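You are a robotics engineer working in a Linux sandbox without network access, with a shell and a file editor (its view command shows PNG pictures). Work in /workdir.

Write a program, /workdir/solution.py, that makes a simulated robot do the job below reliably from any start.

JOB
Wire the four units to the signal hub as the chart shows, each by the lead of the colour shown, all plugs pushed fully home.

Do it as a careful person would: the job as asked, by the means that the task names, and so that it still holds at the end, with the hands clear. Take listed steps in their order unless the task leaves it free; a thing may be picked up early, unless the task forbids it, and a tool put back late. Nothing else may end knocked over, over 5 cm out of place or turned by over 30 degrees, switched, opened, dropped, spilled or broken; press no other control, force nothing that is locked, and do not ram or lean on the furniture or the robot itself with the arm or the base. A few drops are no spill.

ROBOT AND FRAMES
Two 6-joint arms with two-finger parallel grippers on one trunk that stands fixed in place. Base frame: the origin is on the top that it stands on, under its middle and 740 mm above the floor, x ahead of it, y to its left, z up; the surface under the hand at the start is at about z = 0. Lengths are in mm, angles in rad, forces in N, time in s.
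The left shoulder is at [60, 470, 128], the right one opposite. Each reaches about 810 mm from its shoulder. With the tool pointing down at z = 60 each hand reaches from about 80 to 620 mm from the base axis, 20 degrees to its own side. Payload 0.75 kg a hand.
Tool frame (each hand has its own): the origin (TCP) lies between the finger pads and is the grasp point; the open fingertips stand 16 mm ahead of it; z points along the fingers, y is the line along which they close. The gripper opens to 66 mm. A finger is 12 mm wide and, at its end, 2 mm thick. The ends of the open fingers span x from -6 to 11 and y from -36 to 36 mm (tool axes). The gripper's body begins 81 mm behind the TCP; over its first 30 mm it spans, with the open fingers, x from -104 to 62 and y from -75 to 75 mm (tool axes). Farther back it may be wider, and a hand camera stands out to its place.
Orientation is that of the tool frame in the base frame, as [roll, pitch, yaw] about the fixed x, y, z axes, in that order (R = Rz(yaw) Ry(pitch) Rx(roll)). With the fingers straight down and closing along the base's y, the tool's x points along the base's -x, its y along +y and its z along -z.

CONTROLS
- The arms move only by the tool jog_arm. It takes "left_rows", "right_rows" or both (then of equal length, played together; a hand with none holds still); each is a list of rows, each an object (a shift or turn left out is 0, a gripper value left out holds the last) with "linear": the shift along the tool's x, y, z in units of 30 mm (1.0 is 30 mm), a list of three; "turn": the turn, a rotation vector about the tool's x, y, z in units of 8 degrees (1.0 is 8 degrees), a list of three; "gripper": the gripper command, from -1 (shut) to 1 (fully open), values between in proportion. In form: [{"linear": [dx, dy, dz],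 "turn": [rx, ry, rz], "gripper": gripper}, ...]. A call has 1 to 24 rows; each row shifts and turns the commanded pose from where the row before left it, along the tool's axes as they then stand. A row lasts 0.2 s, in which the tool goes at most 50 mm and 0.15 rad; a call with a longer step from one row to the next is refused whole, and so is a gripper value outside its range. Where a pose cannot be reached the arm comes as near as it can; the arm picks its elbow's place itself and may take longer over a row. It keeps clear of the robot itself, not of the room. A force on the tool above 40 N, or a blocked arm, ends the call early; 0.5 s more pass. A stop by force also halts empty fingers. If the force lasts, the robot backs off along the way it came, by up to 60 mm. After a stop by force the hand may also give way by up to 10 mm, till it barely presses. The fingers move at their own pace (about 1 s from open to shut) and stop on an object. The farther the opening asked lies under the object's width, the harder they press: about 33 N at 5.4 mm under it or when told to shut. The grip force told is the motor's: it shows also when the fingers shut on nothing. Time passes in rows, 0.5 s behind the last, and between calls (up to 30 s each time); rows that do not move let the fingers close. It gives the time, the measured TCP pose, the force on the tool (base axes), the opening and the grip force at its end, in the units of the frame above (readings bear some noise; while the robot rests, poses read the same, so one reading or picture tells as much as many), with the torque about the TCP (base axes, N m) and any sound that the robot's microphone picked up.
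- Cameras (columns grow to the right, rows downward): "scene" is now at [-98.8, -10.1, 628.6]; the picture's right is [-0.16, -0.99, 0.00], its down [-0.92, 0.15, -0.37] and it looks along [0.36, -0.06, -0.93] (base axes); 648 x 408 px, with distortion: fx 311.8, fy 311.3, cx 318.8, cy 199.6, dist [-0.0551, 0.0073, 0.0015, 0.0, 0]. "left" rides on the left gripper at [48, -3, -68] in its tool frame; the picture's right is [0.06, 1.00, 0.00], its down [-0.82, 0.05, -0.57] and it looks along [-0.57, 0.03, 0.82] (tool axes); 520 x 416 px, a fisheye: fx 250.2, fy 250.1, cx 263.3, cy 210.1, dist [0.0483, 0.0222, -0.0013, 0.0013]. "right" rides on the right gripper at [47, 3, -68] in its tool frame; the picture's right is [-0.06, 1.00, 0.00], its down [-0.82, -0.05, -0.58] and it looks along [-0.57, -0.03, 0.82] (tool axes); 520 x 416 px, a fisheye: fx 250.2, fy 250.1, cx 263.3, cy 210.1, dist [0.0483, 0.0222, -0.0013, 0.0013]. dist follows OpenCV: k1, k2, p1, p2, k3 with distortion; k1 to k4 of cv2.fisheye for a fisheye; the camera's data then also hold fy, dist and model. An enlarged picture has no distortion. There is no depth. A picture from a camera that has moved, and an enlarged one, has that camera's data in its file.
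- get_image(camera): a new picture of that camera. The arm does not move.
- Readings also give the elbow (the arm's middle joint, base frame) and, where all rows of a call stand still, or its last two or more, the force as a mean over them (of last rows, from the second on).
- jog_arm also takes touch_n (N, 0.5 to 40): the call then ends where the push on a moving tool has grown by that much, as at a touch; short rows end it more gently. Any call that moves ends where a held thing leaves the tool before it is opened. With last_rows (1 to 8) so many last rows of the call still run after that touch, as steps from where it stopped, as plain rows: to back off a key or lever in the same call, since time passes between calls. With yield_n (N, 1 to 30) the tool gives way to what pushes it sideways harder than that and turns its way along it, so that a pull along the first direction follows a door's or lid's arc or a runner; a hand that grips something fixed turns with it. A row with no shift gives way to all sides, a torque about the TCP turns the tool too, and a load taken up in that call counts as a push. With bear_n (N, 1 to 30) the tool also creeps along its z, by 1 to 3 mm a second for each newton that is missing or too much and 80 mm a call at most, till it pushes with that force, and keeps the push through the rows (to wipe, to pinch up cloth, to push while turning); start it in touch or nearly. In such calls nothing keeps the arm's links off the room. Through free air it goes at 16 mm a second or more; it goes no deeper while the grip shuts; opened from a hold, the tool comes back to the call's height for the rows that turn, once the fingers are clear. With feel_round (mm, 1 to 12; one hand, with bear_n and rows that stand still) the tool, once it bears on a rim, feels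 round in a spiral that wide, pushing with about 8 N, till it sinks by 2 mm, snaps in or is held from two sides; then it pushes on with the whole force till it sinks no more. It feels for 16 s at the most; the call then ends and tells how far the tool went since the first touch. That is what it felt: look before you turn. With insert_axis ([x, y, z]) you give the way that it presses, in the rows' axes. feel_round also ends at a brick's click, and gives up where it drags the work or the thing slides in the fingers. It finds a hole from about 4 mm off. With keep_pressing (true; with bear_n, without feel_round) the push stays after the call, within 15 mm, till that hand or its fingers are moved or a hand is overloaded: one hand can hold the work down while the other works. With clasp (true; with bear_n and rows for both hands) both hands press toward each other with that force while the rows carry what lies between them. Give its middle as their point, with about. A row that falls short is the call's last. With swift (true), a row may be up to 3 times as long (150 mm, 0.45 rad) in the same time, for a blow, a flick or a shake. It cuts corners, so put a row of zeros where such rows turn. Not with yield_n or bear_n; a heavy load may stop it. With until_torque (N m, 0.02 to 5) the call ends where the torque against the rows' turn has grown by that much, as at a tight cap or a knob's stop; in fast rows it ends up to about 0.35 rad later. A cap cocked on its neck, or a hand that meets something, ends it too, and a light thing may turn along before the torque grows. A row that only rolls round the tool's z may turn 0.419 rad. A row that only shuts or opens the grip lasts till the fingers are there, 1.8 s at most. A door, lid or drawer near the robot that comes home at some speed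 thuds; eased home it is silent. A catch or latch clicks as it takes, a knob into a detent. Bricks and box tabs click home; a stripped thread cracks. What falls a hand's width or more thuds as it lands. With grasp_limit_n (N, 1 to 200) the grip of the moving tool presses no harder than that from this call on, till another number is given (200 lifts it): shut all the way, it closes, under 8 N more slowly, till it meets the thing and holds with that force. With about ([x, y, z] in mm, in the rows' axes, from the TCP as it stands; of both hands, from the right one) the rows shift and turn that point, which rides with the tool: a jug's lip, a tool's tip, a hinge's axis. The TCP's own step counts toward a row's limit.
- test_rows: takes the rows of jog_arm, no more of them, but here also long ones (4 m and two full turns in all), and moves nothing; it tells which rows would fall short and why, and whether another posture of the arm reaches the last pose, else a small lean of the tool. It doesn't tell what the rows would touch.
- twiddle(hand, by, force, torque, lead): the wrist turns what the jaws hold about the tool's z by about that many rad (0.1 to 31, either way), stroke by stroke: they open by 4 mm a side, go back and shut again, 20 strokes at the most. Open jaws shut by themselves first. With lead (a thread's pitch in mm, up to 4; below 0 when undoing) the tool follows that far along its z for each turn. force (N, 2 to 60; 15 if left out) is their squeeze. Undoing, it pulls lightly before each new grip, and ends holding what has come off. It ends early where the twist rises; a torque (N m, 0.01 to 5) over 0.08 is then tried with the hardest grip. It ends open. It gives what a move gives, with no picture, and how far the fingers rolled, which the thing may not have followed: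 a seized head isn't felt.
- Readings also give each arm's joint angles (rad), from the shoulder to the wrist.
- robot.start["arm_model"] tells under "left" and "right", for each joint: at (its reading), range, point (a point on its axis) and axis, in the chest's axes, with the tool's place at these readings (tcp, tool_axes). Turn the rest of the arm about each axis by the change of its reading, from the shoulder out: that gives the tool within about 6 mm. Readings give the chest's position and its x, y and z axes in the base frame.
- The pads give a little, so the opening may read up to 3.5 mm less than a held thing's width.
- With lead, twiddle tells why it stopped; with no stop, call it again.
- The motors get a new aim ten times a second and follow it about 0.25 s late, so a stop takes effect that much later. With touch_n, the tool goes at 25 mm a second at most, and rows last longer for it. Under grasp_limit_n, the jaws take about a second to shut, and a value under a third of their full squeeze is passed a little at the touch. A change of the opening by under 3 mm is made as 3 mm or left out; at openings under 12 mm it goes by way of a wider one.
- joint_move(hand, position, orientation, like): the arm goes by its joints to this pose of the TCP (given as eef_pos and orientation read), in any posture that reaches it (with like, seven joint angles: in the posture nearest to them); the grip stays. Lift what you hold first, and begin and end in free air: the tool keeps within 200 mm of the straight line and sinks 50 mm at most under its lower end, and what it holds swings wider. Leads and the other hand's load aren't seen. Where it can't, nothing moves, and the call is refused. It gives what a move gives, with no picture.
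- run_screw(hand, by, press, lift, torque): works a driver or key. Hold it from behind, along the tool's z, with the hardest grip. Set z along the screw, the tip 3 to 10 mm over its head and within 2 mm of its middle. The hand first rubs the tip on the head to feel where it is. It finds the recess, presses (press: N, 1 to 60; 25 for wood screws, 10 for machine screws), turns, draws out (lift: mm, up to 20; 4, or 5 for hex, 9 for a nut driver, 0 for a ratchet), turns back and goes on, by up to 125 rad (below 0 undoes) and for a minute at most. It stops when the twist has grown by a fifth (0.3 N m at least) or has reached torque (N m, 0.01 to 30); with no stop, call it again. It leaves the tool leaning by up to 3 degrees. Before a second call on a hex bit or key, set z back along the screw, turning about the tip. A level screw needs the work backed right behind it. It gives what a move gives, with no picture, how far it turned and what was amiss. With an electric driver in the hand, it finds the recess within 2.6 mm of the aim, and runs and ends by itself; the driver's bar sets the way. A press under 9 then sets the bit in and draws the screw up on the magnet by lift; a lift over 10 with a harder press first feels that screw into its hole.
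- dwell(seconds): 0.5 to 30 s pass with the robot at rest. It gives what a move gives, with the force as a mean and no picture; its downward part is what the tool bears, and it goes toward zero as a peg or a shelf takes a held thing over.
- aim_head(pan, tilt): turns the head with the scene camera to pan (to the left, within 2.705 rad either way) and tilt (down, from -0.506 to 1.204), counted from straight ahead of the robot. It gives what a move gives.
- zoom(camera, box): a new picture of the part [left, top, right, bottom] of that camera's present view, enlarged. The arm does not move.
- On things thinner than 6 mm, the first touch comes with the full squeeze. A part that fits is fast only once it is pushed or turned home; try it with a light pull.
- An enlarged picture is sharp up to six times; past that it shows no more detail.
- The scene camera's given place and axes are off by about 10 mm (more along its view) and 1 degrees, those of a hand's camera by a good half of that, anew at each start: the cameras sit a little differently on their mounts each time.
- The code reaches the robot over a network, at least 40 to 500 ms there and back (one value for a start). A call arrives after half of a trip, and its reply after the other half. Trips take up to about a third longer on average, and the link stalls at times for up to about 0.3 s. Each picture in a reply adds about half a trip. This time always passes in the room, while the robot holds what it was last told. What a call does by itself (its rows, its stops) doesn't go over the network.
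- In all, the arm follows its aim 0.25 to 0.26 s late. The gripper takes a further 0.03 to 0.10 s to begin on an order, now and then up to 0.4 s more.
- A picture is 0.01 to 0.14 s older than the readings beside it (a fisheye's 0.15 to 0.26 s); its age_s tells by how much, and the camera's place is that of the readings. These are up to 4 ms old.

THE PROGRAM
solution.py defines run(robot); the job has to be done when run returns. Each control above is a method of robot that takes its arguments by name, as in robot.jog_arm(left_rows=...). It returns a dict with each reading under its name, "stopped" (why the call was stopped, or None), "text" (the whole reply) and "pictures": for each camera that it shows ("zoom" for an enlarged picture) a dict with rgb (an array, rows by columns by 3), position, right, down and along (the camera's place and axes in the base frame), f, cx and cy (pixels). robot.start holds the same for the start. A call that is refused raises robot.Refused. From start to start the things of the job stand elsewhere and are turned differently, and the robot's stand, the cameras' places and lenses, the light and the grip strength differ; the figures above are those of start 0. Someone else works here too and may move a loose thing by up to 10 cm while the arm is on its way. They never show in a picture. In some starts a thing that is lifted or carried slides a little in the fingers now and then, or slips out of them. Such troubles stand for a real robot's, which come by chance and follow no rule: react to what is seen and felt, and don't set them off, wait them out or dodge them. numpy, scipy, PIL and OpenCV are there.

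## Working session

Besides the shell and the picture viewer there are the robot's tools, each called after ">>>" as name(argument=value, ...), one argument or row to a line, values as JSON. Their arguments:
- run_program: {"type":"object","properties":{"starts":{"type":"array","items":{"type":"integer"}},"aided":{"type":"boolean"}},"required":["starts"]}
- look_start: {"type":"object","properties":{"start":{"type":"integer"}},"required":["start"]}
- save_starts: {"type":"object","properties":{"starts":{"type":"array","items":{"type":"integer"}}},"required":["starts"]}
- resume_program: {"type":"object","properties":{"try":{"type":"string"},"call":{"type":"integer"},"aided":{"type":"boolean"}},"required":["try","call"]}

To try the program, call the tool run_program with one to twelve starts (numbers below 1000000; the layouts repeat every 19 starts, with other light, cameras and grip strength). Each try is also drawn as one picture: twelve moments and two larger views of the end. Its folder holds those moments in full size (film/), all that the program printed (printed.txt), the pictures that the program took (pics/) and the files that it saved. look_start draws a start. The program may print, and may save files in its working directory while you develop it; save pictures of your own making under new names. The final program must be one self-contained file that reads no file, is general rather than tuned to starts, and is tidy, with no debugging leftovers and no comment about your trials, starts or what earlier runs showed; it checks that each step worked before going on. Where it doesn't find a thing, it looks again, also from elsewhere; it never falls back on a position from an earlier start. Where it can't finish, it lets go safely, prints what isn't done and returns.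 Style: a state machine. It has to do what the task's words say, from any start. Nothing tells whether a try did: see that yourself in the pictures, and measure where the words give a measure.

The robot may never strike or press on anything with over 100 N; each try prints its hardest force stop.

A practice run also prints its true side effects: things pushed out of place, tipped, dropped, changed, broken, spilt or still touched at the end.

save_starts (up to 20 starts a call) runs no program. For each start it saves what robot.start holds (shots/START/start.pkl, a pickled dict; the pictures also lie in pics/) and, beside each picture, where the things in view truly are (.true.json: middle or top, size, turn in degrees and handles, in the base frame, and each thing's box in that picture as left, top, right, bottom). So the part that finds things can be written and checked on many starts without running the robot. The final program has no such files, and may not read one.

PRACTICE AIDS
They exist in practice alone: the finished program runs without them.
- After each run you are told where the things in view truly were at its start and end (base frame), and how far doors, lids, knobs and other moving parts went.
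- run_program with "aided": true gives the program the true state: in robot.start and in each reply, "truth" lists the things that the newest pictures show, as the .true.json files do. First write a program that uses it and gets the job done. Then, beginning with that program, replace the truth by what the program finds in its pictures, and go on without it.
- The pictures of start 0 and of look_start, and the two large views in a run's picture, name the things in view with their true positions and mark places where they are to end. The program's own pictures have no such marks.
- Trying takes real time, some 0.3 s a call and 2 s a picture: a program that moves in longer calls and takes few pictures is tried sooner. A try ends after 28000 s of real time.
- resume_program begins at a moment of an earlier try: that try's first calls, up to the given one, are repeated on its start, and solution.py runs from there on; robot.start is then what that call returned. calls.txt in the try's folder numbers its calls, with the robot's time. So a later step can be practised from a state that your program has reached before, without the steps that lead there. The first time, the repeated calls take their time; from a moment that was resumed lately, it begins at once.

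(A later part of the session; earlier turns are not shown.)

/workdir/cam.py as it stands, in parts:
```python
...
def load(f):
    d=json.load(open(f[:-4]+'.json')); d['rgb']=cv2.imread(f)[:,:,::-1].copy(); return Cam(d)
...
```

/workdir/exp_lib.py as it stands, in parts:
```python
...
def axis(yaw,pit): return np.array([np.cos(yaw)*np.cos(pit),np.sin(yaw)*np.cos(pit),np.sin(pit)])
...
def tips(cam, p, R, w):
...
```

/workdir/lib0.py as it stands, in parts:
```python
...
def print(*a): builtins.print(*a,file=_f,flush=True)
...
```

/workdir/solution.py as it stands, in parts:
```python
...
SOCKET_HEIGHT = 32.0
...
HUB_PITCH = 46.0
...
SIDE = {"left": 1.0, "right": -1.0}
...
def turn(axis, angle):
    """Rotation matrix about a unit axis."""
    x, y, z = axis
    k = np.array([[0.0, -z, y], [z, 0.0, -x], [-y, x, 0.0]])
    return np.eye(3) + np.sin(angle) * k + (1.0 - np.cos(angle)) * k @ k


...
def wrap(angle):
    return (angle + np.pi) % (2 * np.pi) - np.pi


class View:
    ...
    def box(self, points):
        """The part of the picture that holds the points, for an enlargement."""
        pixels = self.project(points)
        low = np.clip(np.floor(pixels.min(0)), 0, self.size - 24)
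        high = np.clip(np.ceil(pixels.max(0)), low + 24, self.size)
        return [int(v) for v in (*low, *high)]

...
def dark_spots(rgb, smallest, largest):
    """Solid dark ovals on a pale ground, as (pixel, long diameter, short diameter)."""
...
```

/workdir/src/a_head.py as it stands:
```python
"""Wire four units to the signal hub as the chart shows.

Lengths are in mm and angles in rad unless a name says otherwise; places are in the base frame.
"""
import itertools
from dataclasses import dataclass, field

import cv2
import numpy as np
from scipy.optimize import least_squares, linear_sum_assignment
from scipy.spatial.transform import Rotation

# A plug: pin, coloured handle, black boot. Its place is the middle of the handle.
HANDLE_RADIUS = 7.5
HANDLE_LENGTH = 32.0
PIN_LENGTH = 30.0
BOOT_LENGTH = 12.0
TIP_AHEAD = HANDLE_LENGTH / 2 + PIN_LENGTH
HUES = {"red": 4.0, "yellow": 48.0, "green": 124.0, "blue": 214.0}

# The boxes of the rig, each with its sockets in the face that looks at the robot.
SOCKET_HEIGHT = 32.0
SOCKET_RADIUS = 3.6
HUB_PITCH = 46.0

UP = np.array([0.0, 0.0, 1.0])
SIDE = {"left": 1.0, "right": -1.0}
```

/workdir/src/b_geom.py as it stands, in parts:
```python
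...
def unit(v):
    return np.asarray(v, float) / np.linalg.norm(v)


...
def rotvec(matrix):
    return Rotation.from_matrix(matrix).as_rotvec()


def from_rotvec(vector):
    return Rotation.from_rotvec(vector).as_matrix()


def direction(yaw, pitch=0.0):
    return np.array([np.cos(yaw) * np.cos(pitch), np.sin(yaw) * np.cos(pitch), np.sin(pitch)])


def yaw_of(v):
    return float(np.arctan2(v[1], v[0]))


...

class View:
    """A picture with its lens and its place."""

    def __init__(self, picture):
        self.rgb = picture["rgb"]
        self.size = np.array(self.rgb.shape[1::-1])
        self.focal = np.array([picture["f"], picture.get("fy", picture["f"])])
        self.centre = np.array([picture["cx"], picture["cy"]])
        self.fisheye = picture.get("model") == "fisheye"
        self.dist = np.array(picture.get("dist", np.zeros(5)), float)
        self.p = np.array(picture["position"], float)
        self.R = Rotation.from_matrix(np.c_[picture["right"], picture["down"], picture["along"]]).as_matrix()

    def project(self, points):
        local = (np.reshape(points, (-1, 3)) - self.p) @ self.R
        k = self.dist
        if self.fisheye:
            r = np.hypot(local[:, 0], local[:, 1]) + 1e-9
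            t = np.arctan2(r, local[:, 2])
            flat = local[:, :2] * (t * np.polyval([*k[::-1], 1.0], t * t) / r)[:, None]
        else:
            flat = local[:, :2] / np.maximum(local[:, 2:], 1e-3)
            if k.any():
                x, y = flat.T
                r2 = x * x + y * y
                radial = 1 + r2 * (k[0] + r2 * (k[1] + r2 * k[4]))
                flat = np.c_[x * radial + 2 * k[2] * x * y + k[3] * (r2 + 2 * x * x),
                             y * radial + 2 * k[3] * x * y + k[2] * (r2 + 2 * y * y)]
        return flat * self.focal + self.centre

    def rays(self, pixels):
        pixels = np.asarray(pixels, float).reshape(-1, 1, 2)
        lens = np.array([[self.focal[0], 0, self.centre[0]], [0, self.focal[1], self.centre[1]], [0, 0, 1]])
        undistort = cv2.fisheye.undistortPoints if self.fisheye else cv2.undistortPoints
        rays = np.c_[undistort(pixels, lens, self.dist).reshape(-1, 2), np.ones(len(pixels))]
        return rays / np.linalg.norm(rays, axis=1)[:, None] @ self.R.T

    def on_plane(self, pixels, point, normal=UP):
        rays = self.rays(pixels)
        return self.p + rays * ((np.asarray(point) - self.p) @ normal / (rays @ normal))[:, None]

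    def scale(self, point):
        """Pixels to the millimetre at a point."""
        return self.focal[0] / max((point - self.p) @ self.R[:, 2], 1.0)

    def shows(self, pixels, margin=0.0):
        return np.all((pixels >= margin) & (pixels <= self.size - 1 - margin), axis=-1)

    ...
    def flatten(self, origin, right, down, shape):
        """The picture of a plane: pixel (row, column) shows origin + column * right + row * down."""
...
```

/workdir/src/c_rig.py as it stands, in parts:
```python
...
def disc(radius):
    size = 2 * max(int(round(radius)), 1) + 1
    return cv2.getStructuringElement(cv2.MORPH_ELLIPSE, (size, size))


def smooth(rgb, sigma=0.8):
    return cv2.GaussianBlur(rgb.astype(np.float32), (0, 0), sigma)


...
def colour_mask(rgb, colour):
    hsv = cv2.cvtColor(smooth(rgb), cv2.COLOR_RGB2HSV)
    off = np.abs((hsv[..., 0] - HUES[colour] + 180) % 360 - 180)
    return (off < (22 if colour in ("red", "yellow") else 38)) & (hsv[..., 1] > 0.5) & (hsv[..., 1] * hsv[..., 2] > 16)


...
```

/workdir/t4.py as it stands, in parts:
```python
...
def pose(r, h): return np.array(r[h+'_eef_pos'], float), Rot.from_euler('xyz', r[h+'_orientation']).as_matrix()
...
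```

```bash
cd /workdir; python3 - <<'E'
s=open('src/b_geom.py').read()
s=s.replace('''class View:
    """A picture with its lens and its place."""
''','''def frame(first, second):
    """Axes (columns) whose x lies along the first vector and whose y lies towards the second."""
    third = unit(np.cross(first, second))
    return np.c_[unit(first), np.cross(third, unit(first)), third]


class Pose:
    """A place with axes."""

    def __init__(self, p=(0.0, 0.0, 0.0), R=np.eye(3)):
        self.p, self.R = np.array(p, float), R

    def point(self, local):
        return self.p + np.asarray(local) @ self.R.T

    def local(self, point):
        return (point - self.p) @ self.R

    def shifted(self, shift):
        return Pose(self.p + shift, self.R)

    def times(self, other):
        return Pose(self.point(other.p), self.R @ other.R)

    def inverse(self):
        return Pose(-self.p @ self.R, self.R.T)


def nudge(six):
    """The small move given by a shift and a rotation vector."""
    return Pose(six[:3], from_rotvec(six[3:]))


def hand_pose(place, yaw=0.0, tilt=0.0, roll=0.0):
    """Fingers down, with the camera behind them as seen along the yaw; tilt swings the fingers forward."""
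    return Pose(place, Rotation.from_euler("ZXY", [yaw, roll, np.pi - tilt]).as_matrix())


class View(Pose):
    """A picture with its lens and its place."""
''')
s=s.replace('''        self.rgb = picture["rgb"]
''','''        axes = np.c_[picture["right"], picture["down"], picture["along"]]
        super().__init__(picture["position"], Rotation.from_matrix(axes).as_matrix())
        self.rgb = picture["rgb"]
''')
s=s.replace('''        self.p = np.array(picture["position"], float)
        self.R = Rotation.from_matrix(np.c_[picture["right"], picture["down"], picture["along"]]).as_matrix()
''','''
    def placed(self, pose):
        """The same picture, taken as seen from another place."""
        view = copy.copy(self)
        view.p, view.R = pose.p, pose.R
        return view
''')
s=s.replace("local = (np.reshape(points, (-1, 3)) - self.p) @ self.R","local = self.local(np.reshape(points, (-1, 3)))")
s=s.replace("max((point - self.p) @ self.R[:, 2], 1.0)","max(self.local(point)[2], 1.0)")
open('src/b_geom.py','w').write(s)
s=open('src/a_head.py').read()
s=s.replace("import itertools\n","import copy\nimport itertools\n")
open('src/a_head.py','w').write(s)
E
cat > src/d_plug.py <<'E'


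# ---------------------------------------------------------------- seeing plugs and sockets

@dataclass
class Plug:
    colour: str
    centre: np.ndarray
    axis: np.ndarray

    @property
    def tip(self):
        return self.centre + TIP_AHEAD * self.axis

    def carried(self, pose):
        return Plug(self.colour, pose.point(self.centre), pose.R @ self.axis)

    def surface(self, back=-HANDLE_LENGTH / 2, front=HANDLE_LENGTH / 2, radius=HANDLE_RADIUS):
        """Points on the two rims of a cylinder round the plug's axis."""
        return np.vstack([ring(self.centre + along * self.axis, self.axis, radius) for along in (back, front)])


def ring(centre, axis, radius, count=48):
    angles = np.linspace(0, 2 * np.pi, count, endpoint=False)
    return centre + radius * np.c_[np.cos(angles), np.sin(angles)] @ frame(axis, [0.3, 0.1, 1.0])[:, 1:].T


class Outline:
    """The convex outline of some points in a picture."""

    def __init__(self, view, points):
        pixels = view.project(points)
        self.corners = pixels[cv2.convexHull(pixels.astype(np.float32), returnPoints=False)[:, 0]]
        self.sides = np.roll(self.corners, -1, axis=0) - self.corners
        self.lengths = np.linalg.norm(self.sides, axis=1)
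        self.normals = self.sides[:, ::-1] * [1, -1] / self.lengths[:, None]

    def distance(self, pixels):
        """How far outside each pixel lies."""
        return (pixels @ self.normals.T - np.sum(self.normals * self.corners, axis=1)).max(1)

    def samples(self, count):
        """Evenly spread points with their outward normals."""
        ends = np.cumsum(self.lengths)
        way = np.linspace(0, ends[-1], count, endpoint=False)
        side = np.searchsorted(ends, way, side="right")
        share = 1 - (ends[side] - way) / self.lengths[side]
        return self.corners[side] + share[:, None] * self.sides[side], self.normals[side]


def sample(image, pixels):
    pixels = np.asarray(pixels, np.float32)
    values = cv2.remap(image, pixels.reshape(len(pixels), -1, 2), None, cv2.INTER_LINEAR,
                       borderMode=cv2.BORDER_REPLICATE)
    return values.reshape(pixels.shape[:-1] + image.shape[2:])


def falling_edges(image, points, normals, reach):
    """Along each normal the place, within reach, where the image falls most."""
    gap = 3
    steps = np.arange(-int(reach) - gap, int(reach) + gap + 1)
    profiles = sample(image, points[:, None] + normals[:, None] * steps[:, None])
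    fall = (profiles[:, :-2 * gap] - profiles[:, 2 * gap:]) * (1.0 - 0.4 * np.abs(steps[gap:-gap]) / reach)
    first = fall.argmax(1)
    window = np.take_along_axis(profiles, first[:, None] + np.arange(2 * gap + 1), axis=1)
    share = np.clip((window - window[:, -1:]) / np.maximum(window[:, :1] - window[:, -1:], 1e-3), 0, 1)
    return points + normals * (steps[first] + share.sum(1) - 0.5)[:, None]


def fit_plug(view, guess):
    """The plug near the guess, from the outline of its handle against a pale ground, or None."""
    colours = smooth(view.rgb)
    chroma = np.ptp(colours, axis=2)
    own = colour_mask(view.rgb, guess.colour).astype(np.float32)
    tint = chroma * cv2.dilate(own, disc(4))
    pale = np.percentile(colours.min(2), 90)
    axes = frame(guess.axis, [0.3, 0.1, 1.0])

    def plug_at(x):
        return Plug(guess.colour, guess.centre + x[:3], unit(axes @ [1.0, *x[3:]]))

    x = np.zeros(5)
    for reach in (10.0, 5.0, 2.0, 0.8):
        plug = plug_at(x)
        scale = view.scale(plug.centre)
        points, normals = Outline(view, plug.surface()).samples(160)
        edges = falling_edges(tint, points, normals, max(reach * scale, 3.0))
        inner, outer = edges - 4 * normals, edges + 4 * normals
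        good = (view.shows(outer, 1) & (sample(own, inner) > 0.5) & (sample(colours, outer).min(1) > 0.3 * pale)
                & (sample(chroma, outer) < 0.5 * sample(chroma, inner)))
        if good.sum() < 30:
            return None

        def misfit(x):
            off = Outline(view, plug_at(x).surface()).distance(edges[good]) / scale
            return np.r_[off / (0.06 * reach), x[:3] / 15.0, x[3:] / 0.4]

        x = least_squares(misfit, x, loss="cauchy" if reach < 6 else "soft_l1", x_scale=[1, 1, 1, 0.05, 0.05]).x
    plug = plug_at(x)
    close = np.abs(Outline(view, plug.surface()).distance(edges[good])) < max(0.2 * scale, 0.8)
    spread = np.linalg.eigvalsh(normals[good][close].T @ normals[good][close])
    along = unit(np.diff(view.project([plug.centre, plug.tip]), axis=0)[0])
    facing = normals[good][close] @ np.array([along, along[::-1] * [1, -1]]).T
    every_side = min((facing > 0.5).sum(0).min(), (facing < -0.5).sum(0).min())
    log("fit", plug.colour, good.sum(), close.sum(), every_side, np.std(misfit(x)[:-5][close]) * 0.048)  # dev
    return plug if close.sum() >= 40 and every_side >= 4 else None


def boot_behind(view, plug):
    """Whether the black boot shows at the end of the handle that is taken for its back."""
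    value = smooth(view.rgb).max(2)
    along = np.linspace(HANDLE_LENGTH / 2 + 6, HANDLE_LENGTH / 2 + BOOT_LENGTH - 2, 5)[:, None] * plug.axis
    back, front = (np.median(sample(value, view.project(plug.centre + way * along))) for way in (-1, 1))
    return back < front


def fit_socket(view, guess, inward, plug=None):
    """The middle of the socket near the guess, in the plane of its face, with its seen radius, or None."""
    value = -smooth(view.rgb, 0.6).mean(2)
    axes = frame(inward, UP)
    scale = view.scale(guess)
    hidden = [] if plug is None else [Outline(view, plug.surface(0.0, TIP_AHEAD, PIN_RADIUS + 0.6)),
                                      Outline(view, plug.surface())]
    centre, radius = guess, SOCKET_RADIUS
    for reach in (3.0, 1.5, 0.6):
        points, normals = Outline(view, ring(centre, inward, radius)).samples(72)
        edges = falling_edges(value, points, normals, max(reach * scale, 3.0))
        inner, outer = edges - 3 * normals, edges + 3 * normals
        good = view.shows(outer, 1) & (sample(value, inner) > 0.55 * sample(value, outer))
        for outline in hidden:
            good &= outline.distance(inner) > 0
        if good.sum() < 20:
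            return None
        flat = (view.on_plane(edges[good], guess, inward) - guess) @ axes[:, 1:]

        def misfit(x):
            return np.r_[(np.linalg.norm(flat - x[:2], axis=1) - x[2]) / (0.08 * reach), (x[2] - SOCKET_RADIUS) / 0.05]

        fit = least_squares(misfit, [*((centre - guess) @ axes[:, 1:]), radius], loss="cauchy")
        centre, radius = guess + axes[:, 1:] @ fit.x[:2], fit.x[2]
    close = np.abs(fit.fun[:-1]) * 0.08 * reach < 0.2
    log("socket", good.sum(), close.sum(), radius)  # dev
    return (centre, radius) if close.sum() >= 20 and abs(radius - SOCKET_RADIUS) < 0.4 else None


def fingertip_rays(views, width):
    """The rays to the inner corners of both fingertips, from views that are given in the tool's frame."""
    view = views[0]
    value = np.max([smooth(v.rgb, 0.7).max(2) / np.percentile(v.rgb.max(2), 80) for v in views], axis=0)
    rows, columns = np.nonzero(cv2.morphologyEx((value < 0.55).astype(np.uint8), cv2.MORPH_OPEN, disc(1)))
    corners = []
    for side, expected in zip((-1, 1), view.project(fingertips(width))):
        near = np.hypot(columns - expected[0], rows - expected[1]) < 0.18 * view.focal[0]
        if not near.any():
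            return None
        best = np.argmin(0.7 * side * columns[near] + rows[near])
        corners.append([columns[near][best] - 0.5 * side, rows[near][best] - 0.5])
    return view.rays(corners)


def fingertips(width):
    return np.array([[6.0, -width / 2, 16.0], [6.0, width / 2, 16.0]])


class TableMap:
    """The table in front of the rig from above: row and column are x and y in millimetres from a corner."""

    CORNER = np.array([-40.0, -520.0, HANDLE_RADIUS])
    SHAPE = (560, 1040)

    def __init__(self, views, rig):
        self.rgb = np.zeros((*self.SHAPE, 3), np.uint8)
        self.seen = np.zeros(self.SHAPE, bool)
        for view in views:
            image, shown = view.flatten(self.CORNER, np.array([0.0, 1.0, 0.0]), np.array([1.0, 0.0, 0.0]), self.SHAPE)
            self.rgb[shown] = image[shown]
            self.seen |= shown
        rows, columns = np.mgrid[:self.SHAPE[0], :self.SHAPE[1]]
        self.seen &= rig.local(np.dstack([rows, columns, 0 * rows]) + self.CORNER)[..., 0] < 30
        value = smooth(self.rgb).max(2)
        self.dark = np.clip(2.0 - value / (0.3 * np.median(value[self.seen])), 0, 1)
        self.masks = {colour: (colour_mask(self.rgb, colour) & self.seen).astype(np.float32) for colour in HUES}

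    def pixels(self, points):
        return (np.asarray(points) - self.CORNER)[..., 1::-1]

    def share(self, image, centres, yaws, along, across):
        """The mean of an image over a patch that lies at each of the centres, turned by each of the yaws."""
        u, v = (grid.ravel() for grid in np.meshgrid(along, across))
        cos, sin = np.cos(yaws)[:, None], np.sin(yaws)[:, None]
        patch = np.dstack([u * sin + v * cos, u * cos - v * sin])
        return sample(image, self.pixels(centres)[:, None, None] + patch).mean(2)

    def plugs(self, colour):
        """What looks like a plug of that colour, the likeliest first."""
        mask = self.masks[colour]
        thick = cv2.GaussianBlur(mask, (0, 0), 4.0)
        found = []
        while thick.max() > 0.55 and len(found) < 8:
            row, column = np.unravel_index(thick.argmax(), thick.shape)
            centre, yaw = self.CORNER + [row, column, 0], 0.0
            for shift, swing, count in ((12.0, np.pi, 36), (2.0, 0.2, 11)):
                steps = np.linspace(-shift, shift, 9)
                centres = centre + np.array([[x, y, 0.0] for x in steps for y in steps])
                yaws = yaw + np.linspace(-swing, swing, count)
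                handle = self.share(mask, centres, yaws, np.linspace(-15, 15, 11), np.linspace(-6.5, 6.5, 6))
                beside = self.share(mask, centres, yaws, np.linspace(-15, 15, 7), [-11, -9.5, 9.5, 11])
                ends = self.share(mask, centres, yaws, [-22, -20, 20, 22], [-5, 0, 5])
                boot = self.share(self.dark, centres, yaws, [-26, -24, -22], [-2, 0, 2])
                score = handle - 0.5 * beside - 0.4 * ends + 0.4 * boot
                i, j = np.unravel_index(score.argmax(), score.shape)
                centre, yaw = centres[i], yaws[j]
            cv2.circle(thick, (int(column), int(row)), 10, 0.0, -1)
            ends = self.pixels([centre + way * 12 * direction(yaw) for way in (-1, 1)]).astype(int)
            cv2.line(thick, tuple(ends[0]), tuple(ends[1]), 0.0, 18)
            found.append((score[i, j], Plug(colour, centre, direction(yaw))))
        found.sort(key=lambda entry: -entry[0])
        log("plugs", colour, [(round(float(s), 2), p.centre[:2].round().tolist(), round(np.degrees(yaw_of(p.axis)))) for s, p in found])  # dev
        return [plug for score, plug in found if score > 0.6]
E
sed -i 's/^PIN_LENGTH = 30.0/PIN_RADIUS = 3.2\nPIN_LENGTH = 30.0/' src/a_head.py
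cat > dev.py <<'E'
import pickle,sys,glob,json,time
def log(*a): pass
exec(''.join(open(f).read() for f in sorted(glob.glob('/workdir/src/[a-w]_*.py'))))
np.set_printoptions(precision=1,suppress=True,linewidth=170)
def loadview(path):
    d=json.load(open(path[:-4]+'.json')); d['rgb']=cv2.imread(path)[...,::-1].copy(); return View(d)
E
cat > t6.py <<'E'
exec(open('dev.py').read())
log=lambda *a: print(*a)
ims=[]
for run in('013_start1','013_start2','013_start14','013_start15'):
    L=pickle.load(open(f'runs/{run}/log.pkl','rb'))
    V=[View(list(e[1]['pictures'].values())[0]) for e in L if e[0]=='pic']
    hub,un=[e for e in L if e[0]=='rig'][0][1:]
    t=time.time(); M=TableMap(V[1:7],Pose(hub.mean(0))); im=M.rgb.copy()
    for c in HUES:
        for p in M.plugs(c):
            a,b=M.pixels([p.centre,p.tip]).astype(int); cv2.line(im,a,b,(255,0,255),1)
    print(time.time()-t); ims.append(im[::-1,::-1][60:,200:840])
cv2.imwrite('tmp/m.png',np.vstack([np.hstack(ims[:2]),np.hstack(ims[2:])])[...,::-1])
E
python3 t6.py; cat runs/011_start1/pics/045_zoom.json
```

```text
plugs red [(1.39, [166.0, 169.0], -98), (1.37, [210.0, 162.0], -98), (0.46, [230.0, 426.0], -23)]
plugs yellow [(1.34, [172.0, -24.0], 62), (1.29, [212.0, -44.0], 61), (1.29, [212.0, -44.0], 61), (0.86, [84.0, -382.0], 100), (0.81, [188.0, -84.0], -119), (0.8, [152.0, -64.0], -119), (0.57, [190.0, -90.0], -110), (0.4, [138.0, -84.0], -98)]
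plugs green [(1.37, [330.0, 197.0], -77), (1.34, [372.0, 208.0], -77), (1.34, [372.0, 208.0], -77), (0.58, [306.0, 450.0], 123)]
plugs blue [(1.4, [295.0, -142.0], 90), (1.4, [338.0, -142.0], 90)]
0.8872048854827881
plugs red [(1.4, [160.0, 54.0], -121), (1.39, [127.0, 84.0], -118), (0.43, [280.0, 282.0], 163)]
plugs yellow [(1.39, [124.0, -42.0], 65), (1.35, [164.0, -60.0], 69), (0.85, [76.0, 355.0], -180), (0.78, [106.0, -84.0], -116), (0.77, [147.0, -100.0], -117), (0.68, [146.0, -105.0], -110)]
plugs green [(1.4, [258.0, 52.0], -61), (1.4, [296.0, 72.0], -59)]
plugs blue [(1.38, [305.0, -50.0], 129), (1.38, [271.0, -76.0], 129)]
0.681720495223999
plugs red [(1.39, [130.0, 80.0], -67), (1.36, [170.0, 98.0], -67), (0.8, [111.0, 118.0], 116), (0.75, [152.0, 140.0], 117), (0.71, [112.0, 124.0], 110), (0.51, [55.0, 338.0], -94), (0.38, [141.0, 159.0], -87), (0.37, [93.0, 270.0], -87)]
plugs yellow [(1.37, [126.0, -56.0], 83), (1.35, [83.0, -50.0], 82), (0.46, [80.0, -306.0], -172), (0.45, [70.0, -304.0], 162)]
plugs green [(1.4, [259.0, 52.0], -123), (1.39, [295.0, 28.0], -123), (0.56, [336.0, 278.0], 127)]
plugs blue [(1.4, [212.0, -55.0], 90), (1.39, [168.0, -54.0], 90)]
0.6476237773895264
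plugs red [(1.4, [183.0, 148.0], -101), (1.39, [227.0, 138.0], -101)]
plugs yellow [(1.4, [178.0, -26.0], 126), (1.4, [142.0, -52.0], 126), (0.52, [320.0, -234.0], -69)]
plugs green [(1.4, [292.0, 173.0], -108), (1.38, [336.0, 158.0], -108), (0.8, [428.0, 306.0], -145)]
plugs blue [(1.39, [312.0, -128.0], 95), (1.33, [359.0, -128.0], 92)]
0.6044564247131348
{"position": [302.0, -215.2, 99.9], "right": [-0.9986, 0.0211, 0.0482], "down": [0.0519, 0.5564, 0.8293], "along": [-0.0093, 0.8307, -0.5567], "f": 927.0, "cx": 260.9, "cy": 442.3, "age_s": 0.156}
```

View /workdir/tmp/m.png

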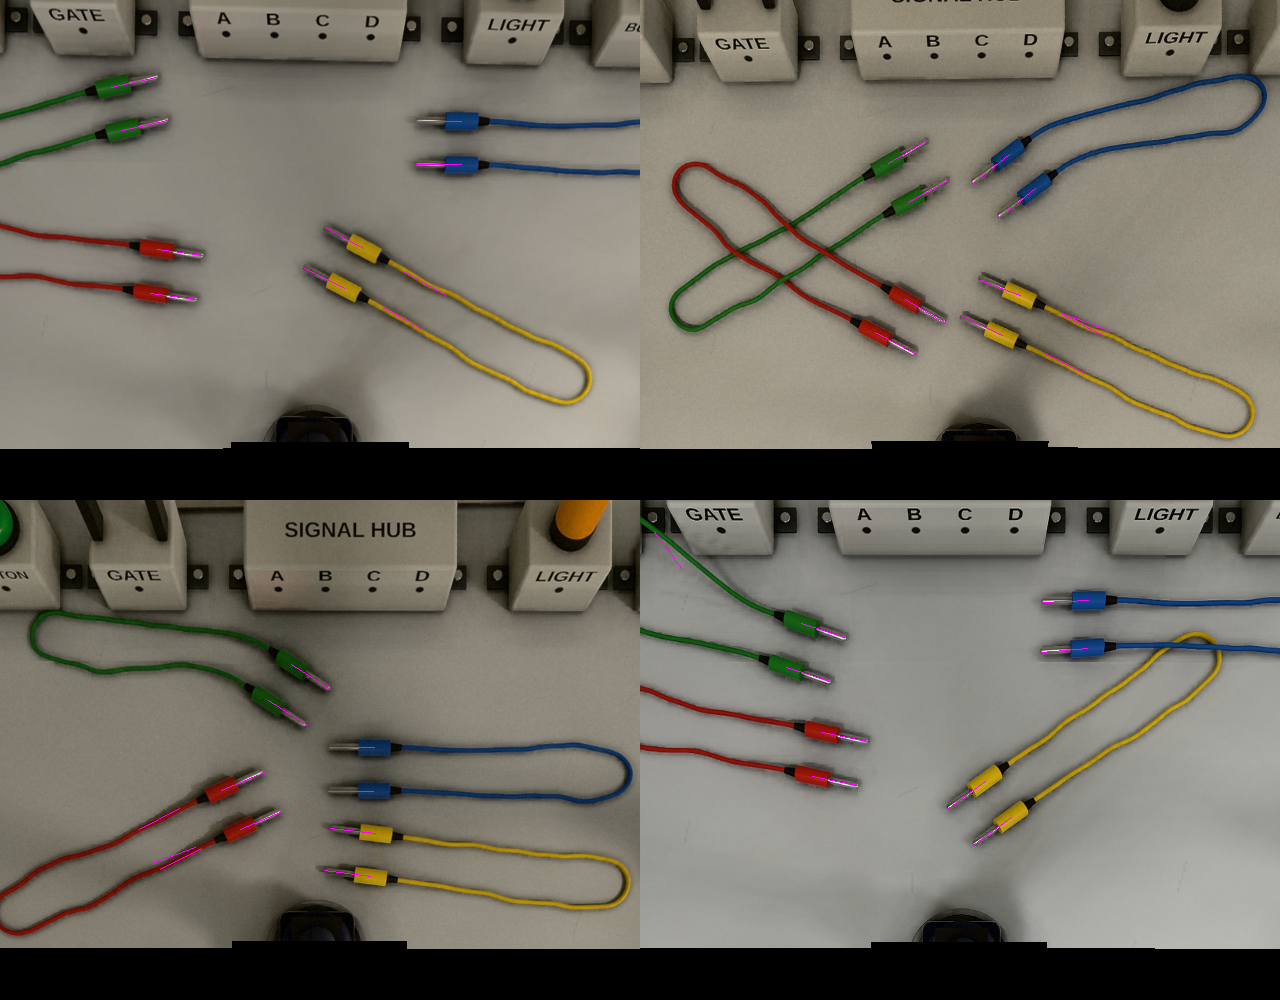

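```bash
cd /workdir; python3 - <<'E'
s=open('src/d_plug.py').read()
s=s.replace('''        value = smooth(self.rgb).max(2)
        self.dark = np.clip(2.0 - value / (0.3 * np.median(value[self.seen])), 0, 1)
        self.masks = {colour: (colour_mask(self.rgb, colour) & self.seen).astype(np.float32) for colour in HUES}
''','''        colours = smooth(self.rgb, 0.6)
        value, chroma = colours.max(2), np.ptp(colours, axis=2)
        self.dark = np.clip(2.0 - value / (0.3 * np.median(value[self.seen])), 0, 1)
        self.masks = {}
        for colour in HUES:
            mask = colour_mask(self.rgb, colour) & self.seen
            self.masks[colour] = (mask & (chroma > 0.45 * cv2.dilate(chroma * mask, disc(3)))).astype(np.float32)
''')
s=s.replace('''        return [plug for score, plug in found if score > 0.6]
''','''        plugs = []
        for score, plug in found:
            if score > 0.8 and all(np.linalg.norm(plug.centre - other.centre) > 12 for other in plugs):
                plugs.append(plug)
        return plugs
''')
s=s.replace("    spread = np.linalg.eigvalsh(normals[good][close].T @ normals[good][close])\n","")
open('src/d_plug.py','w').write(s)
E
python3 t6.py | cut -c1-170 | head -12
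cat > t7.py <<'E'
exec(open('dev.py').read())
log=lambda *a: print('   ',*a)
ims=[]
for run in('011_start1','010_start1'):
  L=pickle.load(open(f'runs/{run}/log.pkl','rb'))
  for e in L:
    if e[0]!='pic': continue
    v=View(list(e[1]['pictures'].values())[0]); r=e[2]
    T=Pose(r['right_eef_pos'],Rotation.from_euler('xyz',r['right_orientation']).as_matrix())
    v=v.placed(T.inverse().times(v))
    if r['right_width']>60:
        rays=fingertip_rays([v],66); A=sum(np.eye(3)-np.outer(d,d) for d in rays); b=sum((np.eye(3)-np.outer(d,d))@p for d,p in zip(rays,fingertips(66))); cp=np.linalg.solve(A,b); print(cp,v.p); continue
    v.p=cp
    if r['right_width']>20 or v.centre[1]<300: continue
    t=time.time(); g=Plug('blue',np.array([2.5,0,11.]),hand_pose([0,0,0],0,np.radians(22)).R.T@[1,0,0]); p=fit_plug(v,g)
    print(run,v.focal[0],None if p is None else (p.centre,p.tip,np.degrees(rotvec(frame(p.axis,[0,1,0])@frame(g.axis,[0,1,0]).T)),boot_behind(v,p)),round(time.time()-t,2))
    if p:
        im=v.rgb.copy()
        for o in(p.surface(),p.surface(16,TIP_AHEAD,PIN_RADIUS)): cv2.polylines(im,[(Outline(v,o).corners*16).astype(int)],True,(255,0,255),1,cv2.LINE_AA,4)
        ims.append(im[:,130:390])
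cv2.imwrite('tmp/m.png',np.hstack(ims[:5])[...,::-1])
E
python3 t7.py
```

```text
plugs red [(1.4, [210.0, 162.0], -100), (1.4, [166.0, 169.0], -100)]
plugs yellow [(1.4, [172.0, -24.0], 61), (1.4, [211.0, -44.0], 61), (0.86, [84.0, -382.0], 100)]
plugs green [(1.37, [330.0, 196.0], -77), (1.34, [372.0, 208.0], -79), (1.34, [372.0, 208.0], -79)]
plugs blue [(1.4, [295.0, -142.0], 90), (1.4, [338.0, -142.0], 90)]
0.6876873970031738
plugs red [(1.39, [160.0, 54.0], -121), (1.39, [127.0, 84.0], -118)]
plugs yellow [(1.4, [124.0, -42.0], 65), (1.4, [164.0, -60.0], 65), (0.86, [76.0, 355.0], -180)]
plugs green [(1.4, [258.0, 52.0], -61), (1.4, [296.0, 72.0], -59)]
plugs blue [(1.38, [271.0, -76.0], 129), (1.38, [305.0, -50.0], 126)]
0.6424932479858398
plugs red [(1.4, [170.0, 98.0], -67), (1.4, [130.0, 80.0], -67)]
plugs yellow [(1.4, [126.0, -56.0], 83), (1.39, [82.0, -51.0], 83)]
[ 45.6   3.4 -75.8] [ 46.7   3.1 -69.4]
    fit blue 67 66 8 0.05223897927532154
011_start1 927.0 (array([ 1.5, -0. , 12.1]), array([-41.5,  -0.1,  28.5]), array([ 0. , -1.2,  0.1]), np.True_) 0.1
    fit blue 89 88 17 0.04502318140802175
011_start1 927.0 (array([ 1.5, -0.1, 11.9]), array([-41.4,  -0.1,  28.4]), array([ 0. , -0.9,  0. ]), np.True_) 0.1
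    fit blue 90 90 16 0.03717856406368859
011_start1 1034.9 (array([ 1.8, -0.1, 11.7]), array([-41. ,   0. ,  28.5]), array([-0.1, -0.5, -0.2]), np.True_) 0.1
    fit blue 85 85 14 0.03977871987459962
011_start1 1034.9 (array([ 2.2, -0.2, 11.6]), array([-40.8,  -0.4,  27.9]), array([ 0.1, -1.2,  0.2]), np.True_) 0.09
    fit blue 88 88 14 0.04221956892655364
011_start1 1034.9 (array([ 2.1, -0.2, 11.6]), array([-41.6,   0.1,  25.9]), array([-0.1, -4. , -0.4]), np.True_) 0.1
    fit blue 88 88 14 0.033746920559123955
011_start1 1034.9 (array([ 2.2,  0. , 11.6]), array([-41.6,   0.4,  25.9]), array([-0.2, -3.9, -0.4]), np.True_) 0.09
    fit blue 77 77 0 0.025253240837483825
011_start1 1034.9 None 0.09
    fit blue 72 72 0 0.0287988316907534
011_start1 1034.9 None 0.09
    fit blue 75 75 0 0.030331626892573845
011_start1 1034.9 None 0.09
    fit blue 42 42 0 0.01198200233201229
011_start1 1034.9 None 0.22
    fit blue 53 35 1 0.05956741911790907
011_start1 1034.9 None 0.16
    fit blue 88 84 6 0.04874376015919437
011_start1 1034.9 (array([ 2.2, -0. ,  9.7]), array([-43.3,   0. ,   2.8]), array([ -0. , -30.7,  -0.1]), np.True_) 0.11
    fit blue 56 34 3 0.06576929813117584
011_start1 1034.9 None 0.13
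    fit blue 54 33 4 0.06768799999765847
011_start1 1034.9 None 0.16
[ 45.6   3.4 -75.8] [ 46.7   3.1 -69.4]
    fit blue 61 61 7 0.04776294064687992
010_start1 927.0 (array([ 2.1, -0. , 11.7]), array([-41.1,   0.3,  27.5]), array([-0.1, -2. , -0.3]), np.True_) 0.1
    fit blue 90 87 15 0.040345428171934455
010_start1 927.0 (array([ 2.1,  0. , 11.7]), array([-41. ,   0.4,  27.6]), array([-0.2, -1.8, -0.5]), np.True_) 0.1
    fit blue 90 90 15 0.03656426361018348
010_start1 927.0 (array([ 2.2, -0.1, 11.6]), array([-40.9,   0.3,  27.6]), array([-0.2, -1.6, -0.5]), np.True_) 0.09
    fit blue 91 91 15 0.035588630838790075
010_start1 927.0 (array([ 2.3, -0. , 11.6]), array([-40.9,   0.2,  27.4]), array([-0.1, -1.8, -0.3]), np.True_) 0.09
    fit blue 89 89 16 0.04195188562075825
010_start1 927.0 (array([ 2.4, -0.1, 11.5]), array([-40.9,  -0.1,  27.1]), array([ 0. , -2.2,  0. ]), np.True_) 0.1
    fit blue 90 90 14 0.0394228818146415
010_start1 927.0 (array([ 2.9, -0. , 11.5]), array([-41.8,  -0.8,  22.1]), array([ 0.3, -8.7,  0.9]), np.True_) 0.1
    fit blue 89 88 13 0.04241898559199996
010_start1 927.0 (array([ 4. ,  0.2, 11.5]), array([-41.7,  -1.1,  15.8]), array([  0.4, -16.6,   1.6]), np.True_) 0.1
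```

View /workdir/tmp/m.png

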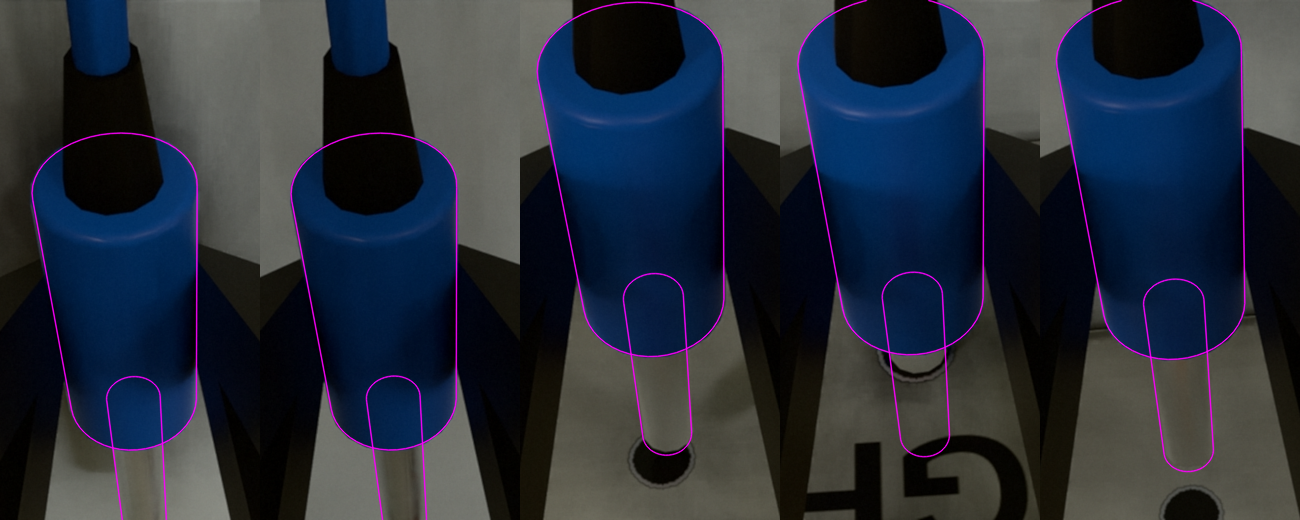

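```bash
cd /workdir; cat > src/e_arm.py <<'E'


# ---------------------------------------------------------------- the arms

class Setback(Exception):
    """A step did not work out; the job goes on from a fresh look at the table."""


class Arm:
    """One arm with its gripper and camera.

    Poses are true ones: the offsets of the joints' readings and of the camera's mount are allowed for.
    The joints trail their aim, so `aim` and `q` (what is read) are kept apart.
    """

    JOINTS = [0, 1, 3, 4, 5, 6]
    STIFFNESS = np.array([125.0, 230.0, 230.0, 73.0, 100.0, 100.0]) * 1e3
    FULL_WIDTH = 66.0

    def __init__(self, robot, hand):
        self.robot, self.hand, self.side = robot, hand, SIDE[hand]
        start = robot.start
        model = start["arm_model"][hand]
        chest = Pose(start["chest position"])
        self.home = np.array(model["at"])[self.JOINTS]
        self.limits = np.array(model["range"])[self.JOINTS]
        self.pivots = chest.point(np.array(model["point"])[self.JOINTS])
        self.axes = np.array([unit(model["axis"][joint]) for joint in self.JOINTS])
        self.tool = Pose(chest.point(model["tcp"]), Rotation.from_matrix(np.transpose(model["tool_axes"])).as_matrix())
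        self.offsets = np.zeros(6)
        self.mount = Pose()
        self.take(start)
        self.aim = self.q.copy()
        lens = View(start["pictures"][hand])
        self.lens = lens.placed(self.read.inverse().times(lens))

    def take(self, reply):
        self.read = Pose(reply[f"{self.hand}_eef_pos"],
                         Rotation.from_euler("xyz", reply[f"{self.hand}_orientation"]).as_matrix())
        self.q = self.solve(self.read, np.array(reply[f"{self.hand}_joint angles"])[self.JOINTS])
        self.width = reply[f"{self.hand}_width"]
        self.force = np.array(reply[f"{self.hand}_wrist_force"])
        self.reply = reply

    @property
    def pose(self):
        return self.forward(self.q + self.offsets)

    def chain(self, q):
        """The tool's pose, and the pivots and axes of the joints."""
        link, pivots, axes = Pose(), [], []
        for pivot, axis, angle in zip(self.pivots, self.axes, q - self.home):
            pivots.append(link.point(pivot))
            axes.append(link.R @ axis)
            spin = turn(axis, angle)
            link = link.times(Pose(pivot - spin @ pivot, spin))
        return link.times(self.tool), np.array(pivots), np.array(axes)

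    def forward(self, q):
        return self.chain(q)[0]

    def solve(self, pose, q):
        q = np.array(q, float)
        for _ in range(60):
            tool, pivots, axes = self.chain(q)
            error = np.r_[pose.p - tool.p, rotvec(pose.R @ tool.R.T)]
            step = np.linalg.lstsq(np.vstack([np.cross(axes, tool.p - pivots).T, axes.T]), error, rcond=None)[0]
            q += step * min(1.0, 0.4 / (np.abs(step).max() + 1e-12))
            if np.abs(step).max() < 1e-5:
                break
        return q

    def joints_for(self, pose, spare=0.0):
        """The readings at which the tool is at a pose, or None if that leaves less than `spare` of the reach."""
        wrist = pose.point(self.tool.local(self.pivots[4]))
        reach = np.linalg.norm(np.diff(self.pivots[[1, 2, 4]], axis=0), axis=1).sum()
        if np.linalg.norm(wrist - self.pivots[1]) > reach - 8.0 - spare:
            return None
        seed = self.home.copy()
        swing = wrap(yaw_of(wrist - self.pivots[1]) - yaw_of(self.pivots[4] - self.pivots[1]))
        seed[0] += swing * self.axes[0, 2]
        seed[5] += wrap(yaw_of(pose.R[:, 1]) - yaw_of(self.tool.R[:, 1]) - swing) * self.axes[5, 2]
        q = wrap(self.solve(pose, seed) - self.offsets)
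        inside = np.all((q > self.limits[:, 0] + 0.03) & (q < self.limits[:, 1] - 0.03))
        return q if inside and np.linalg.norm(self.forward(q + self.offsets).p - pose.p) < 0.5 else None

    def target(self, pose):
        q = self.joints_for(pose)
        if q is None:
            raise Setback(f"the {self.hand} arm cannot reach {pose.p.round()}")
        return q

    def rows(self, start, end, step):
        """Rows that take the tool on a straight line from one set of readings to another."""
        first, last = self.forward(start), self.forward(end)
        axes = [self.forward(q).R for q in np.linspace(start, end, 9)]
        swing = 8 * max(np.linalg.norm(rotvec(a.T @ b)) for a, b in zip(axes, axes[1:]))
        count = max(int(np.ceil(max(np.linalg.norm(last.p - first.p) / step, swing / 0.12))), 1)
        axes = [self.forward(q).R for q in np.linspace(start, end, count + 1)]
        return [{"linear": ((last.p - first.p) @ a / count / 30.0).tolist(),
                 "turn": (rotvec(a.T @ b) / np.radians(8.0)).tolist()} for a, b in zip(axes, axes[1:])]

    def jog(self, rows):
        """Play rows; False if the robot stopped them."""
        for first in range(0, len(rows), 24):
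            self.take(self.robot.jog_arm(**{f"{self.hand}_rows": rows[first:first + 24]}))
            log_reply(self)  # dev
            if self.reply["stopped"]:
                self.aim = self.q.copy()
                return False
        return True

    def send(self, aim, step=30.0):
        rows = self.rows(self.aim, aim, step)
        self.aim = aim
        return self.jog(rows)

    def move(self, *poses, step=30.0):
        """Go through poses in free air."""
        aims = [self.aim] + [self.target(pose) for pose in poses]
        rows = [row for start, end in zip(aims, aims[1:]) for row in self.rows(start, end, step)]
        self.aim = aims[-1]
        arrived = self.jog(rows)
        if not arrived or np.abs(self.aim - self.q).max() > 0.08:
            self.aim = self.q.copy()
            raise Setback(f"the {self.hand} arm was held up on its way")

    def lag(self, q):
        """How far the aim must lead before the joints start to turn up, and to turn down."""
        stretch = np.linalg.norm((self.forward(q).p - self.pivots[1])[:2])
        lift = 0.008 + 0.013 * np.clip((stretch - 330.0) / 200.0, 0.0, 1.3)
        return np.array([0.001, 0.007, 0.004, 0.002, 0.002, 0.0]), -np.array([0.001, lift, 0.005, 0.0, 0.002, 0.003])

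    def step_to(self, pose, most=0.04):
        """One correction towards a pose, with the joints' lag allowed for."""
        target = self.target(pose)
        error, lead = target - self.q, self.aim - self.q
        up, down = self.lag(target)
        lead = np.where(error > 0.002, np.maximum(lead, up), np.where(error < -0.002, np.minimum(lead, down), lead))
        return self.send(target + np.clip(lead, -most, most), 15.0)

    def settle(self, pose, within, point=(0.0, 0.0, 0.0), tries=8):
        """Correct until a point of the tool is that near its place; tells whether it is."""
        for count in range(tries + 1):
            miss = self.pose.point(point) - pose.point(point)
            close = np.all(np.abs(miss) < within) and np.linalg.norm(rotvec(self.pose.R @ pose.R.T)) < 0.025
            if close or count == tries or not self.step_to(pose):
                log("settle", count, miss)  # dev
                return close

    def give(self, force, point):
        """How far the aim must lead for the tool to push with a force at a point."""
        _, pivots, axes = self.chain(self.q + self.offsets)
        return np.cross(axes, point - pivots) @ force / self.STIFFNESS

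    def grip(self, width):
        self.jog([{"gripper": 2.0 * width / self.FULL_WIDTH - 1.0}, {}, {}])

    def look(self, points=None):
        """A picture of the hand's camera, enlarged on points of the tool's frame; it is placed in that frame."""
        self.take(self.robot.dwell(seconds=0.5))
        if points is None:
            reply = self.robot.get_image(camera=self.hand)
        else:
            reply = self.robot.zoom(camera=self.hand, box=self.lens.placed(self.lens.times(self.mount)).box(points))
        view = View(next(iter(reply["pictures"].values())))
        return view.placed(self.lens.times(self.mount))

    def see(self, points):
        """An enlarged picture of points of the base frame, placed in that frame."""
        view = self.look(self.pose.local(points))
        return view.placed(self.pose.times(view))
E
cat > src/f_cal.py <<'E'


# ---------------------------------------------------------------- calibration on the sockets

class Rig(Pose):
    """The row of boxes. Its x points into the sockets; `spread` holds their y: the hub's four, then the units'."""

    def __init__(self, x, y, yaw, *units):
        super().__init__([x, y, 0.0], turn(UP, yaw))
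        self.figures = np.array([x, y, yaw, *units])
        self.yaw = yaw
        self.inward = self.R[:, 0]
        self.spread = np.r_[HUB_PITCH * np.array([1.5, 0.5, -0.5, -1.5]), units]
        self.sockets = self.point([[0.0, y, SOCKET_HEIGHT] for y in self.spread])

    @classmethod
    def through(cls, hub, units):
        along = unit(units[0] - units[-1])
        scale = 3 * HUB_PITCH / np.linalg.norm(hub[0] - hub[-1])
        return cls(*hub.mean(0)[:2], yaw_of(along) - np.pi / 2, *((units - hub.mean(0)) @ along * scale))


def sight_sockets(view, sockets, doubt):
    """Which sockets a picture shows where, as (indices, rays in the camera's frame), if its axes are off by `doubt`."""
    spots = dark_spots(view.rgb, 3.0, 26.0)
    if not spots:
        return [], []
    rays = view.rays([spot[0] for spot in spots])
    ranges = np.linalg.norm(sockets - view.p, axis=1)
    expected = (sockets - view.p) / ranges[:, None]
    size = np.array([spot[1] for spot in spots])[:, None] * ranges / (2 * SOCKET_RADIUS * view.focal[0])
    possible = (rays @ expected.T > np.cos(doubt)) & (size > 0.7) & (size < 1.5)
    best, pairs = 0.0, []
    for (a, i), (b, j) in itertools.combinations_with_replacement(np.argwhere(possible), 2):
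        if (a == b) != (i == j):
            continue
        spin = Rotation.align_vectors(expected[sorted({i, j})], rays[[a] if a == b else [a, b] if i < j else [b, a]])[0]
        off = np.where(possible, np.arccos(np.clip(spin.apply(rays) @ expected.T, -1, 1)), np.inf)
        matched = [(off[:, k].argmin(), k) for k in range(len(sockets)) if off[:, k].min() < 0.025]
        score = sum(1 - off[pair] / 0.05 for pair in matched) - 0.7 * spin.magnitude() / doubt
        if score > best:
            best, pairs = score, matched
    return [k for _, k in pairs], rays[[a for a, _ in pairs]] @ view.R


class Calibration:
    """Finds the rig's place, the offsets of the joints' readings and the cameras' mounts from sightings."""

    RIG_DOUBT = np.array([15.0, 15.0, 0.02, 6.0, 6.0, 6.0, 6.0])
    ARM_DOUBT = np.array([0.02, 0.02, 0.02, 0.05, 0.05, 0.05, 4.0, 4.0, 4.0, 0.008, 0.008, 0.008])

    def __init__(self, arms, rig):
        self.arms, self.rig = arms, rig
        self.first = np.r_[rig.figures, np.zeros(12 * len(arms))]
        self.doubt = np.r_[self.RIG_DOUBT, np.tile(self.ARM_DOUBT, len(arms))]
        self.x = np.zeros(len(self.first))
        self.sightings = {arm: [] for arm in arms}
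        self.tips = {}

    def adopt(self, x):
        figures = self.first + x * self.doubt
        self.rig = Rig(*figures[:7])
        for arm, own in zip(self.arms, figures[7:].reshape(-1, 12)):
            arm.offsets, arm.mount = own[:6], nudge(own[6:])

    def misses(self, arm):
        """For each sighting of an arm the angles between the rays seen and expected."""
        camera = arm.lens.times(arm.mount)
        return [bearings(arm.forward(q + arm.offsets).times(camera), self.rig.sockets[indices]) - rays
                for q, indices, rays in self.sightings[arm]]

    def misfit(self, x):
        self.adopt(x)
        parts = [miss.ravel() / 0.002 for arm in self.arms for miss in self.misses(arm)]
        parts += [(bearings(arm.lens.times(arm.mount), fingertips(arm.FULL_WIDTH)) - rays).ravel() / 0.001
                  for arm, rays in self.tips.items()]
        parts = np.concatenate(parts)
        return np.r_[x, parts / (1 + (parts / 2) ** 2) ** 0.25]

    def fit(self):
        self.x = least_squares(self.misfit, self.x, ftol=1e-3, max_nfev=25).x
        self.adopt(self.x)

    def agreeing(self, arm):
        """How many of an arm's sightings the fit explains."""
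        return sum(np.abs(miss).max() < 0.008 for miss in self.misses(arm))


def bearings(camera, points):
    local = camera.local(points)
    return local / np.linalg.norm(local, axis=1)[:, None]


def head_correction(view, rays, sockets):
    """The move of the head's camera, in its own frame, that puts its rays through the sockets."""
    doubt = np.array([8.0, 8.0, 12.0, 0.015, 0.015, 0.015])

    def misfit(x):
        return np.r_[x, (bearings(view.times(nudge(x * doubt)), sockets) - rays).ravel() / 0.001]

    return nudge(least_squares(misfit, np.zeros(6), loss="soft_l1").x * doubt)
E
cat > devhead.py <<'E'
import pickle, builtins, time, traceback
np.set_printoptions(precision=1, suppress=True, linewidth=200)
_out = open('out.txt', 'w'); _kept = []; _calls = [0]
def log(*a):
    builtins.print(f'[{_calls[0]}]', *[round(float(x), 2) if isinstance(x, (float, np.floating)) else x for x in a], file=_out, flush=True)
def log_reply(arm):
    r = arm.reply
    _kept.append(('jog', _calls[0], arm.hand, arm.aim.copy(), arm.q.copy(), arm.force, r[arm.hand + '_moment'], arm.width))
    extra = [l for l in r['text'].split('\n') if l.strip() and not l.startswith(('left', 'right', 'chest', 'head ', 'time'))]
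    if extra or r['stopped']: log('   REPLY', r['stopped'], extra)
def keep(*a): _kept.append(a)
class _Counted:
    def __init__(s, robot): s._r = robot; s.start = robot.start; s.Refused = robot.Refused
    def __getattr__(s, n):
        f = getattr(s._r, n)
        def g(**k):
            _calls[0] += 1
            return f(**k)
        return g
E
cat > build.py <<'E'
import sys,glob,re
# python3 build.py final | dev [experiment.py]
src=''.join(open(f).read() for f in sorted(glob.glob('src/[a-w]_*.py')))
if sys.argv[1]=='final':
    src=''.join(l for l in src.splitlines(True) if not l.rstrip().endswith('# dev'))
else:
    src+='\n'+open('devhead.py').read()
    for f in sys.argv[2:]: src+='\n'+open(f).read()
    src+='''
_run = run
def run(robot):
    try: _run(_Counted(robot))
    except Exception: log(traceback.format_exc()); print(traceback.format_exc()[-600:])
    finally: pickle.dump(_kept, open('log.pkl', 'wb'))
'''
compile(src,'solution.py','exec'); open('solution.py','w').write(src); print(len(src.splitlines()),'lines')
E
python3 - <<'E'
import pickle,numpy as np
L=pickle.load(open('/workdir/runs/013_start1/log.pkl','rb'))
for e in L:
    if e[0]=='pic' and 'zoom' in e[1]['pictures'] and e[1]['pictures']['zoom']['rgb'].shape[0]==520:
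        p=e[1]['pictures']['zoom']; print({k:v for k,v in p.items() if k!='rgb'}); break
for e in L:
    if e[0]=='pic' and 'left' in e[1]['pictures']:
        p=e[1]['pictures']['left']; print({k:v for k,v in p.items() if k!='rgb'}); break
print([e[1]['text'] for e in L if e[0]=='go'][5])
E
```

```text
{'position': array([177.5, 328.1, 280.1]), 'right': array([-0.0545,  0.9985,  0.0033]), 'down': array([0.934 , 0.0498, 0.3537]), 'along': array([ 0.3531,  0.0224, -0.9353]), 'f': 501.4, 'cx': 255.4, 'cy': 363.3, 'age_s': 0.192}
{'position': array([180. , 351.6, 145.7]), 'right': array([-0.0551,  0.9979, -0.0356]), 'down': array([0.4152, 0.0554, 0.908 ]), 'along': array([ 0.9081,  0.0353, -0.4173]), 'f': 250.2, 'cx': 263.3, 'cy': 210.1, 'fy': 250.1, 'dist': array([ 0.0483,  0.0222, -0.0013,  0.0013]), 'model': 'fisheye', 'age_s': 0.176}
time: 17.5
left_eef_pos: [294.9, 352.6, 69.7]
left_orientation: [-3.136, 0.387, 2.702]
left_wrist_force: [6.5, -2.9, -2.2]
left_mean force: [5.87, -3.41, -2.19]
left_moment: [-0.04, -0.23, 0.02]
left_width: 65.9
left_grasp_force: 0.0
left_joint angles: [0.468, -0.384, 0.0, 2.573, -0.012, 0.567, 0.037]
left_elbow: [9.0, 495.8, 428.0]
right_eef_pos: [249.8, -429.4, 278.3]
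right_orientation: [3.131, 0.0, 3.136]
right_wrist_force: [3.8, 0.8, 1.0]
right_mean force: [2.81, 1.34, 1.28]
right_moment: [-0.03, -0.14, -0.03]
right_width: 65.9
right_grasp_force: 0.1
right_joint angles: [0.199, -0.529, 0.0, 1.897, 0.01, 1.773, 0.206]
right_elbow: [-38.0, -490.1, 417.1]
left joints allow a turn about the tool's z of: [2.967, -2.967]
chest position: [0.0, -0.0, 128.0]
chest axes: [[1.0, 0.0, 0.0], [0.0, 1.0, 0.0], [0.0, 0.0, 1.0]]
head pan, tilt: [0.002, 0.981]
```

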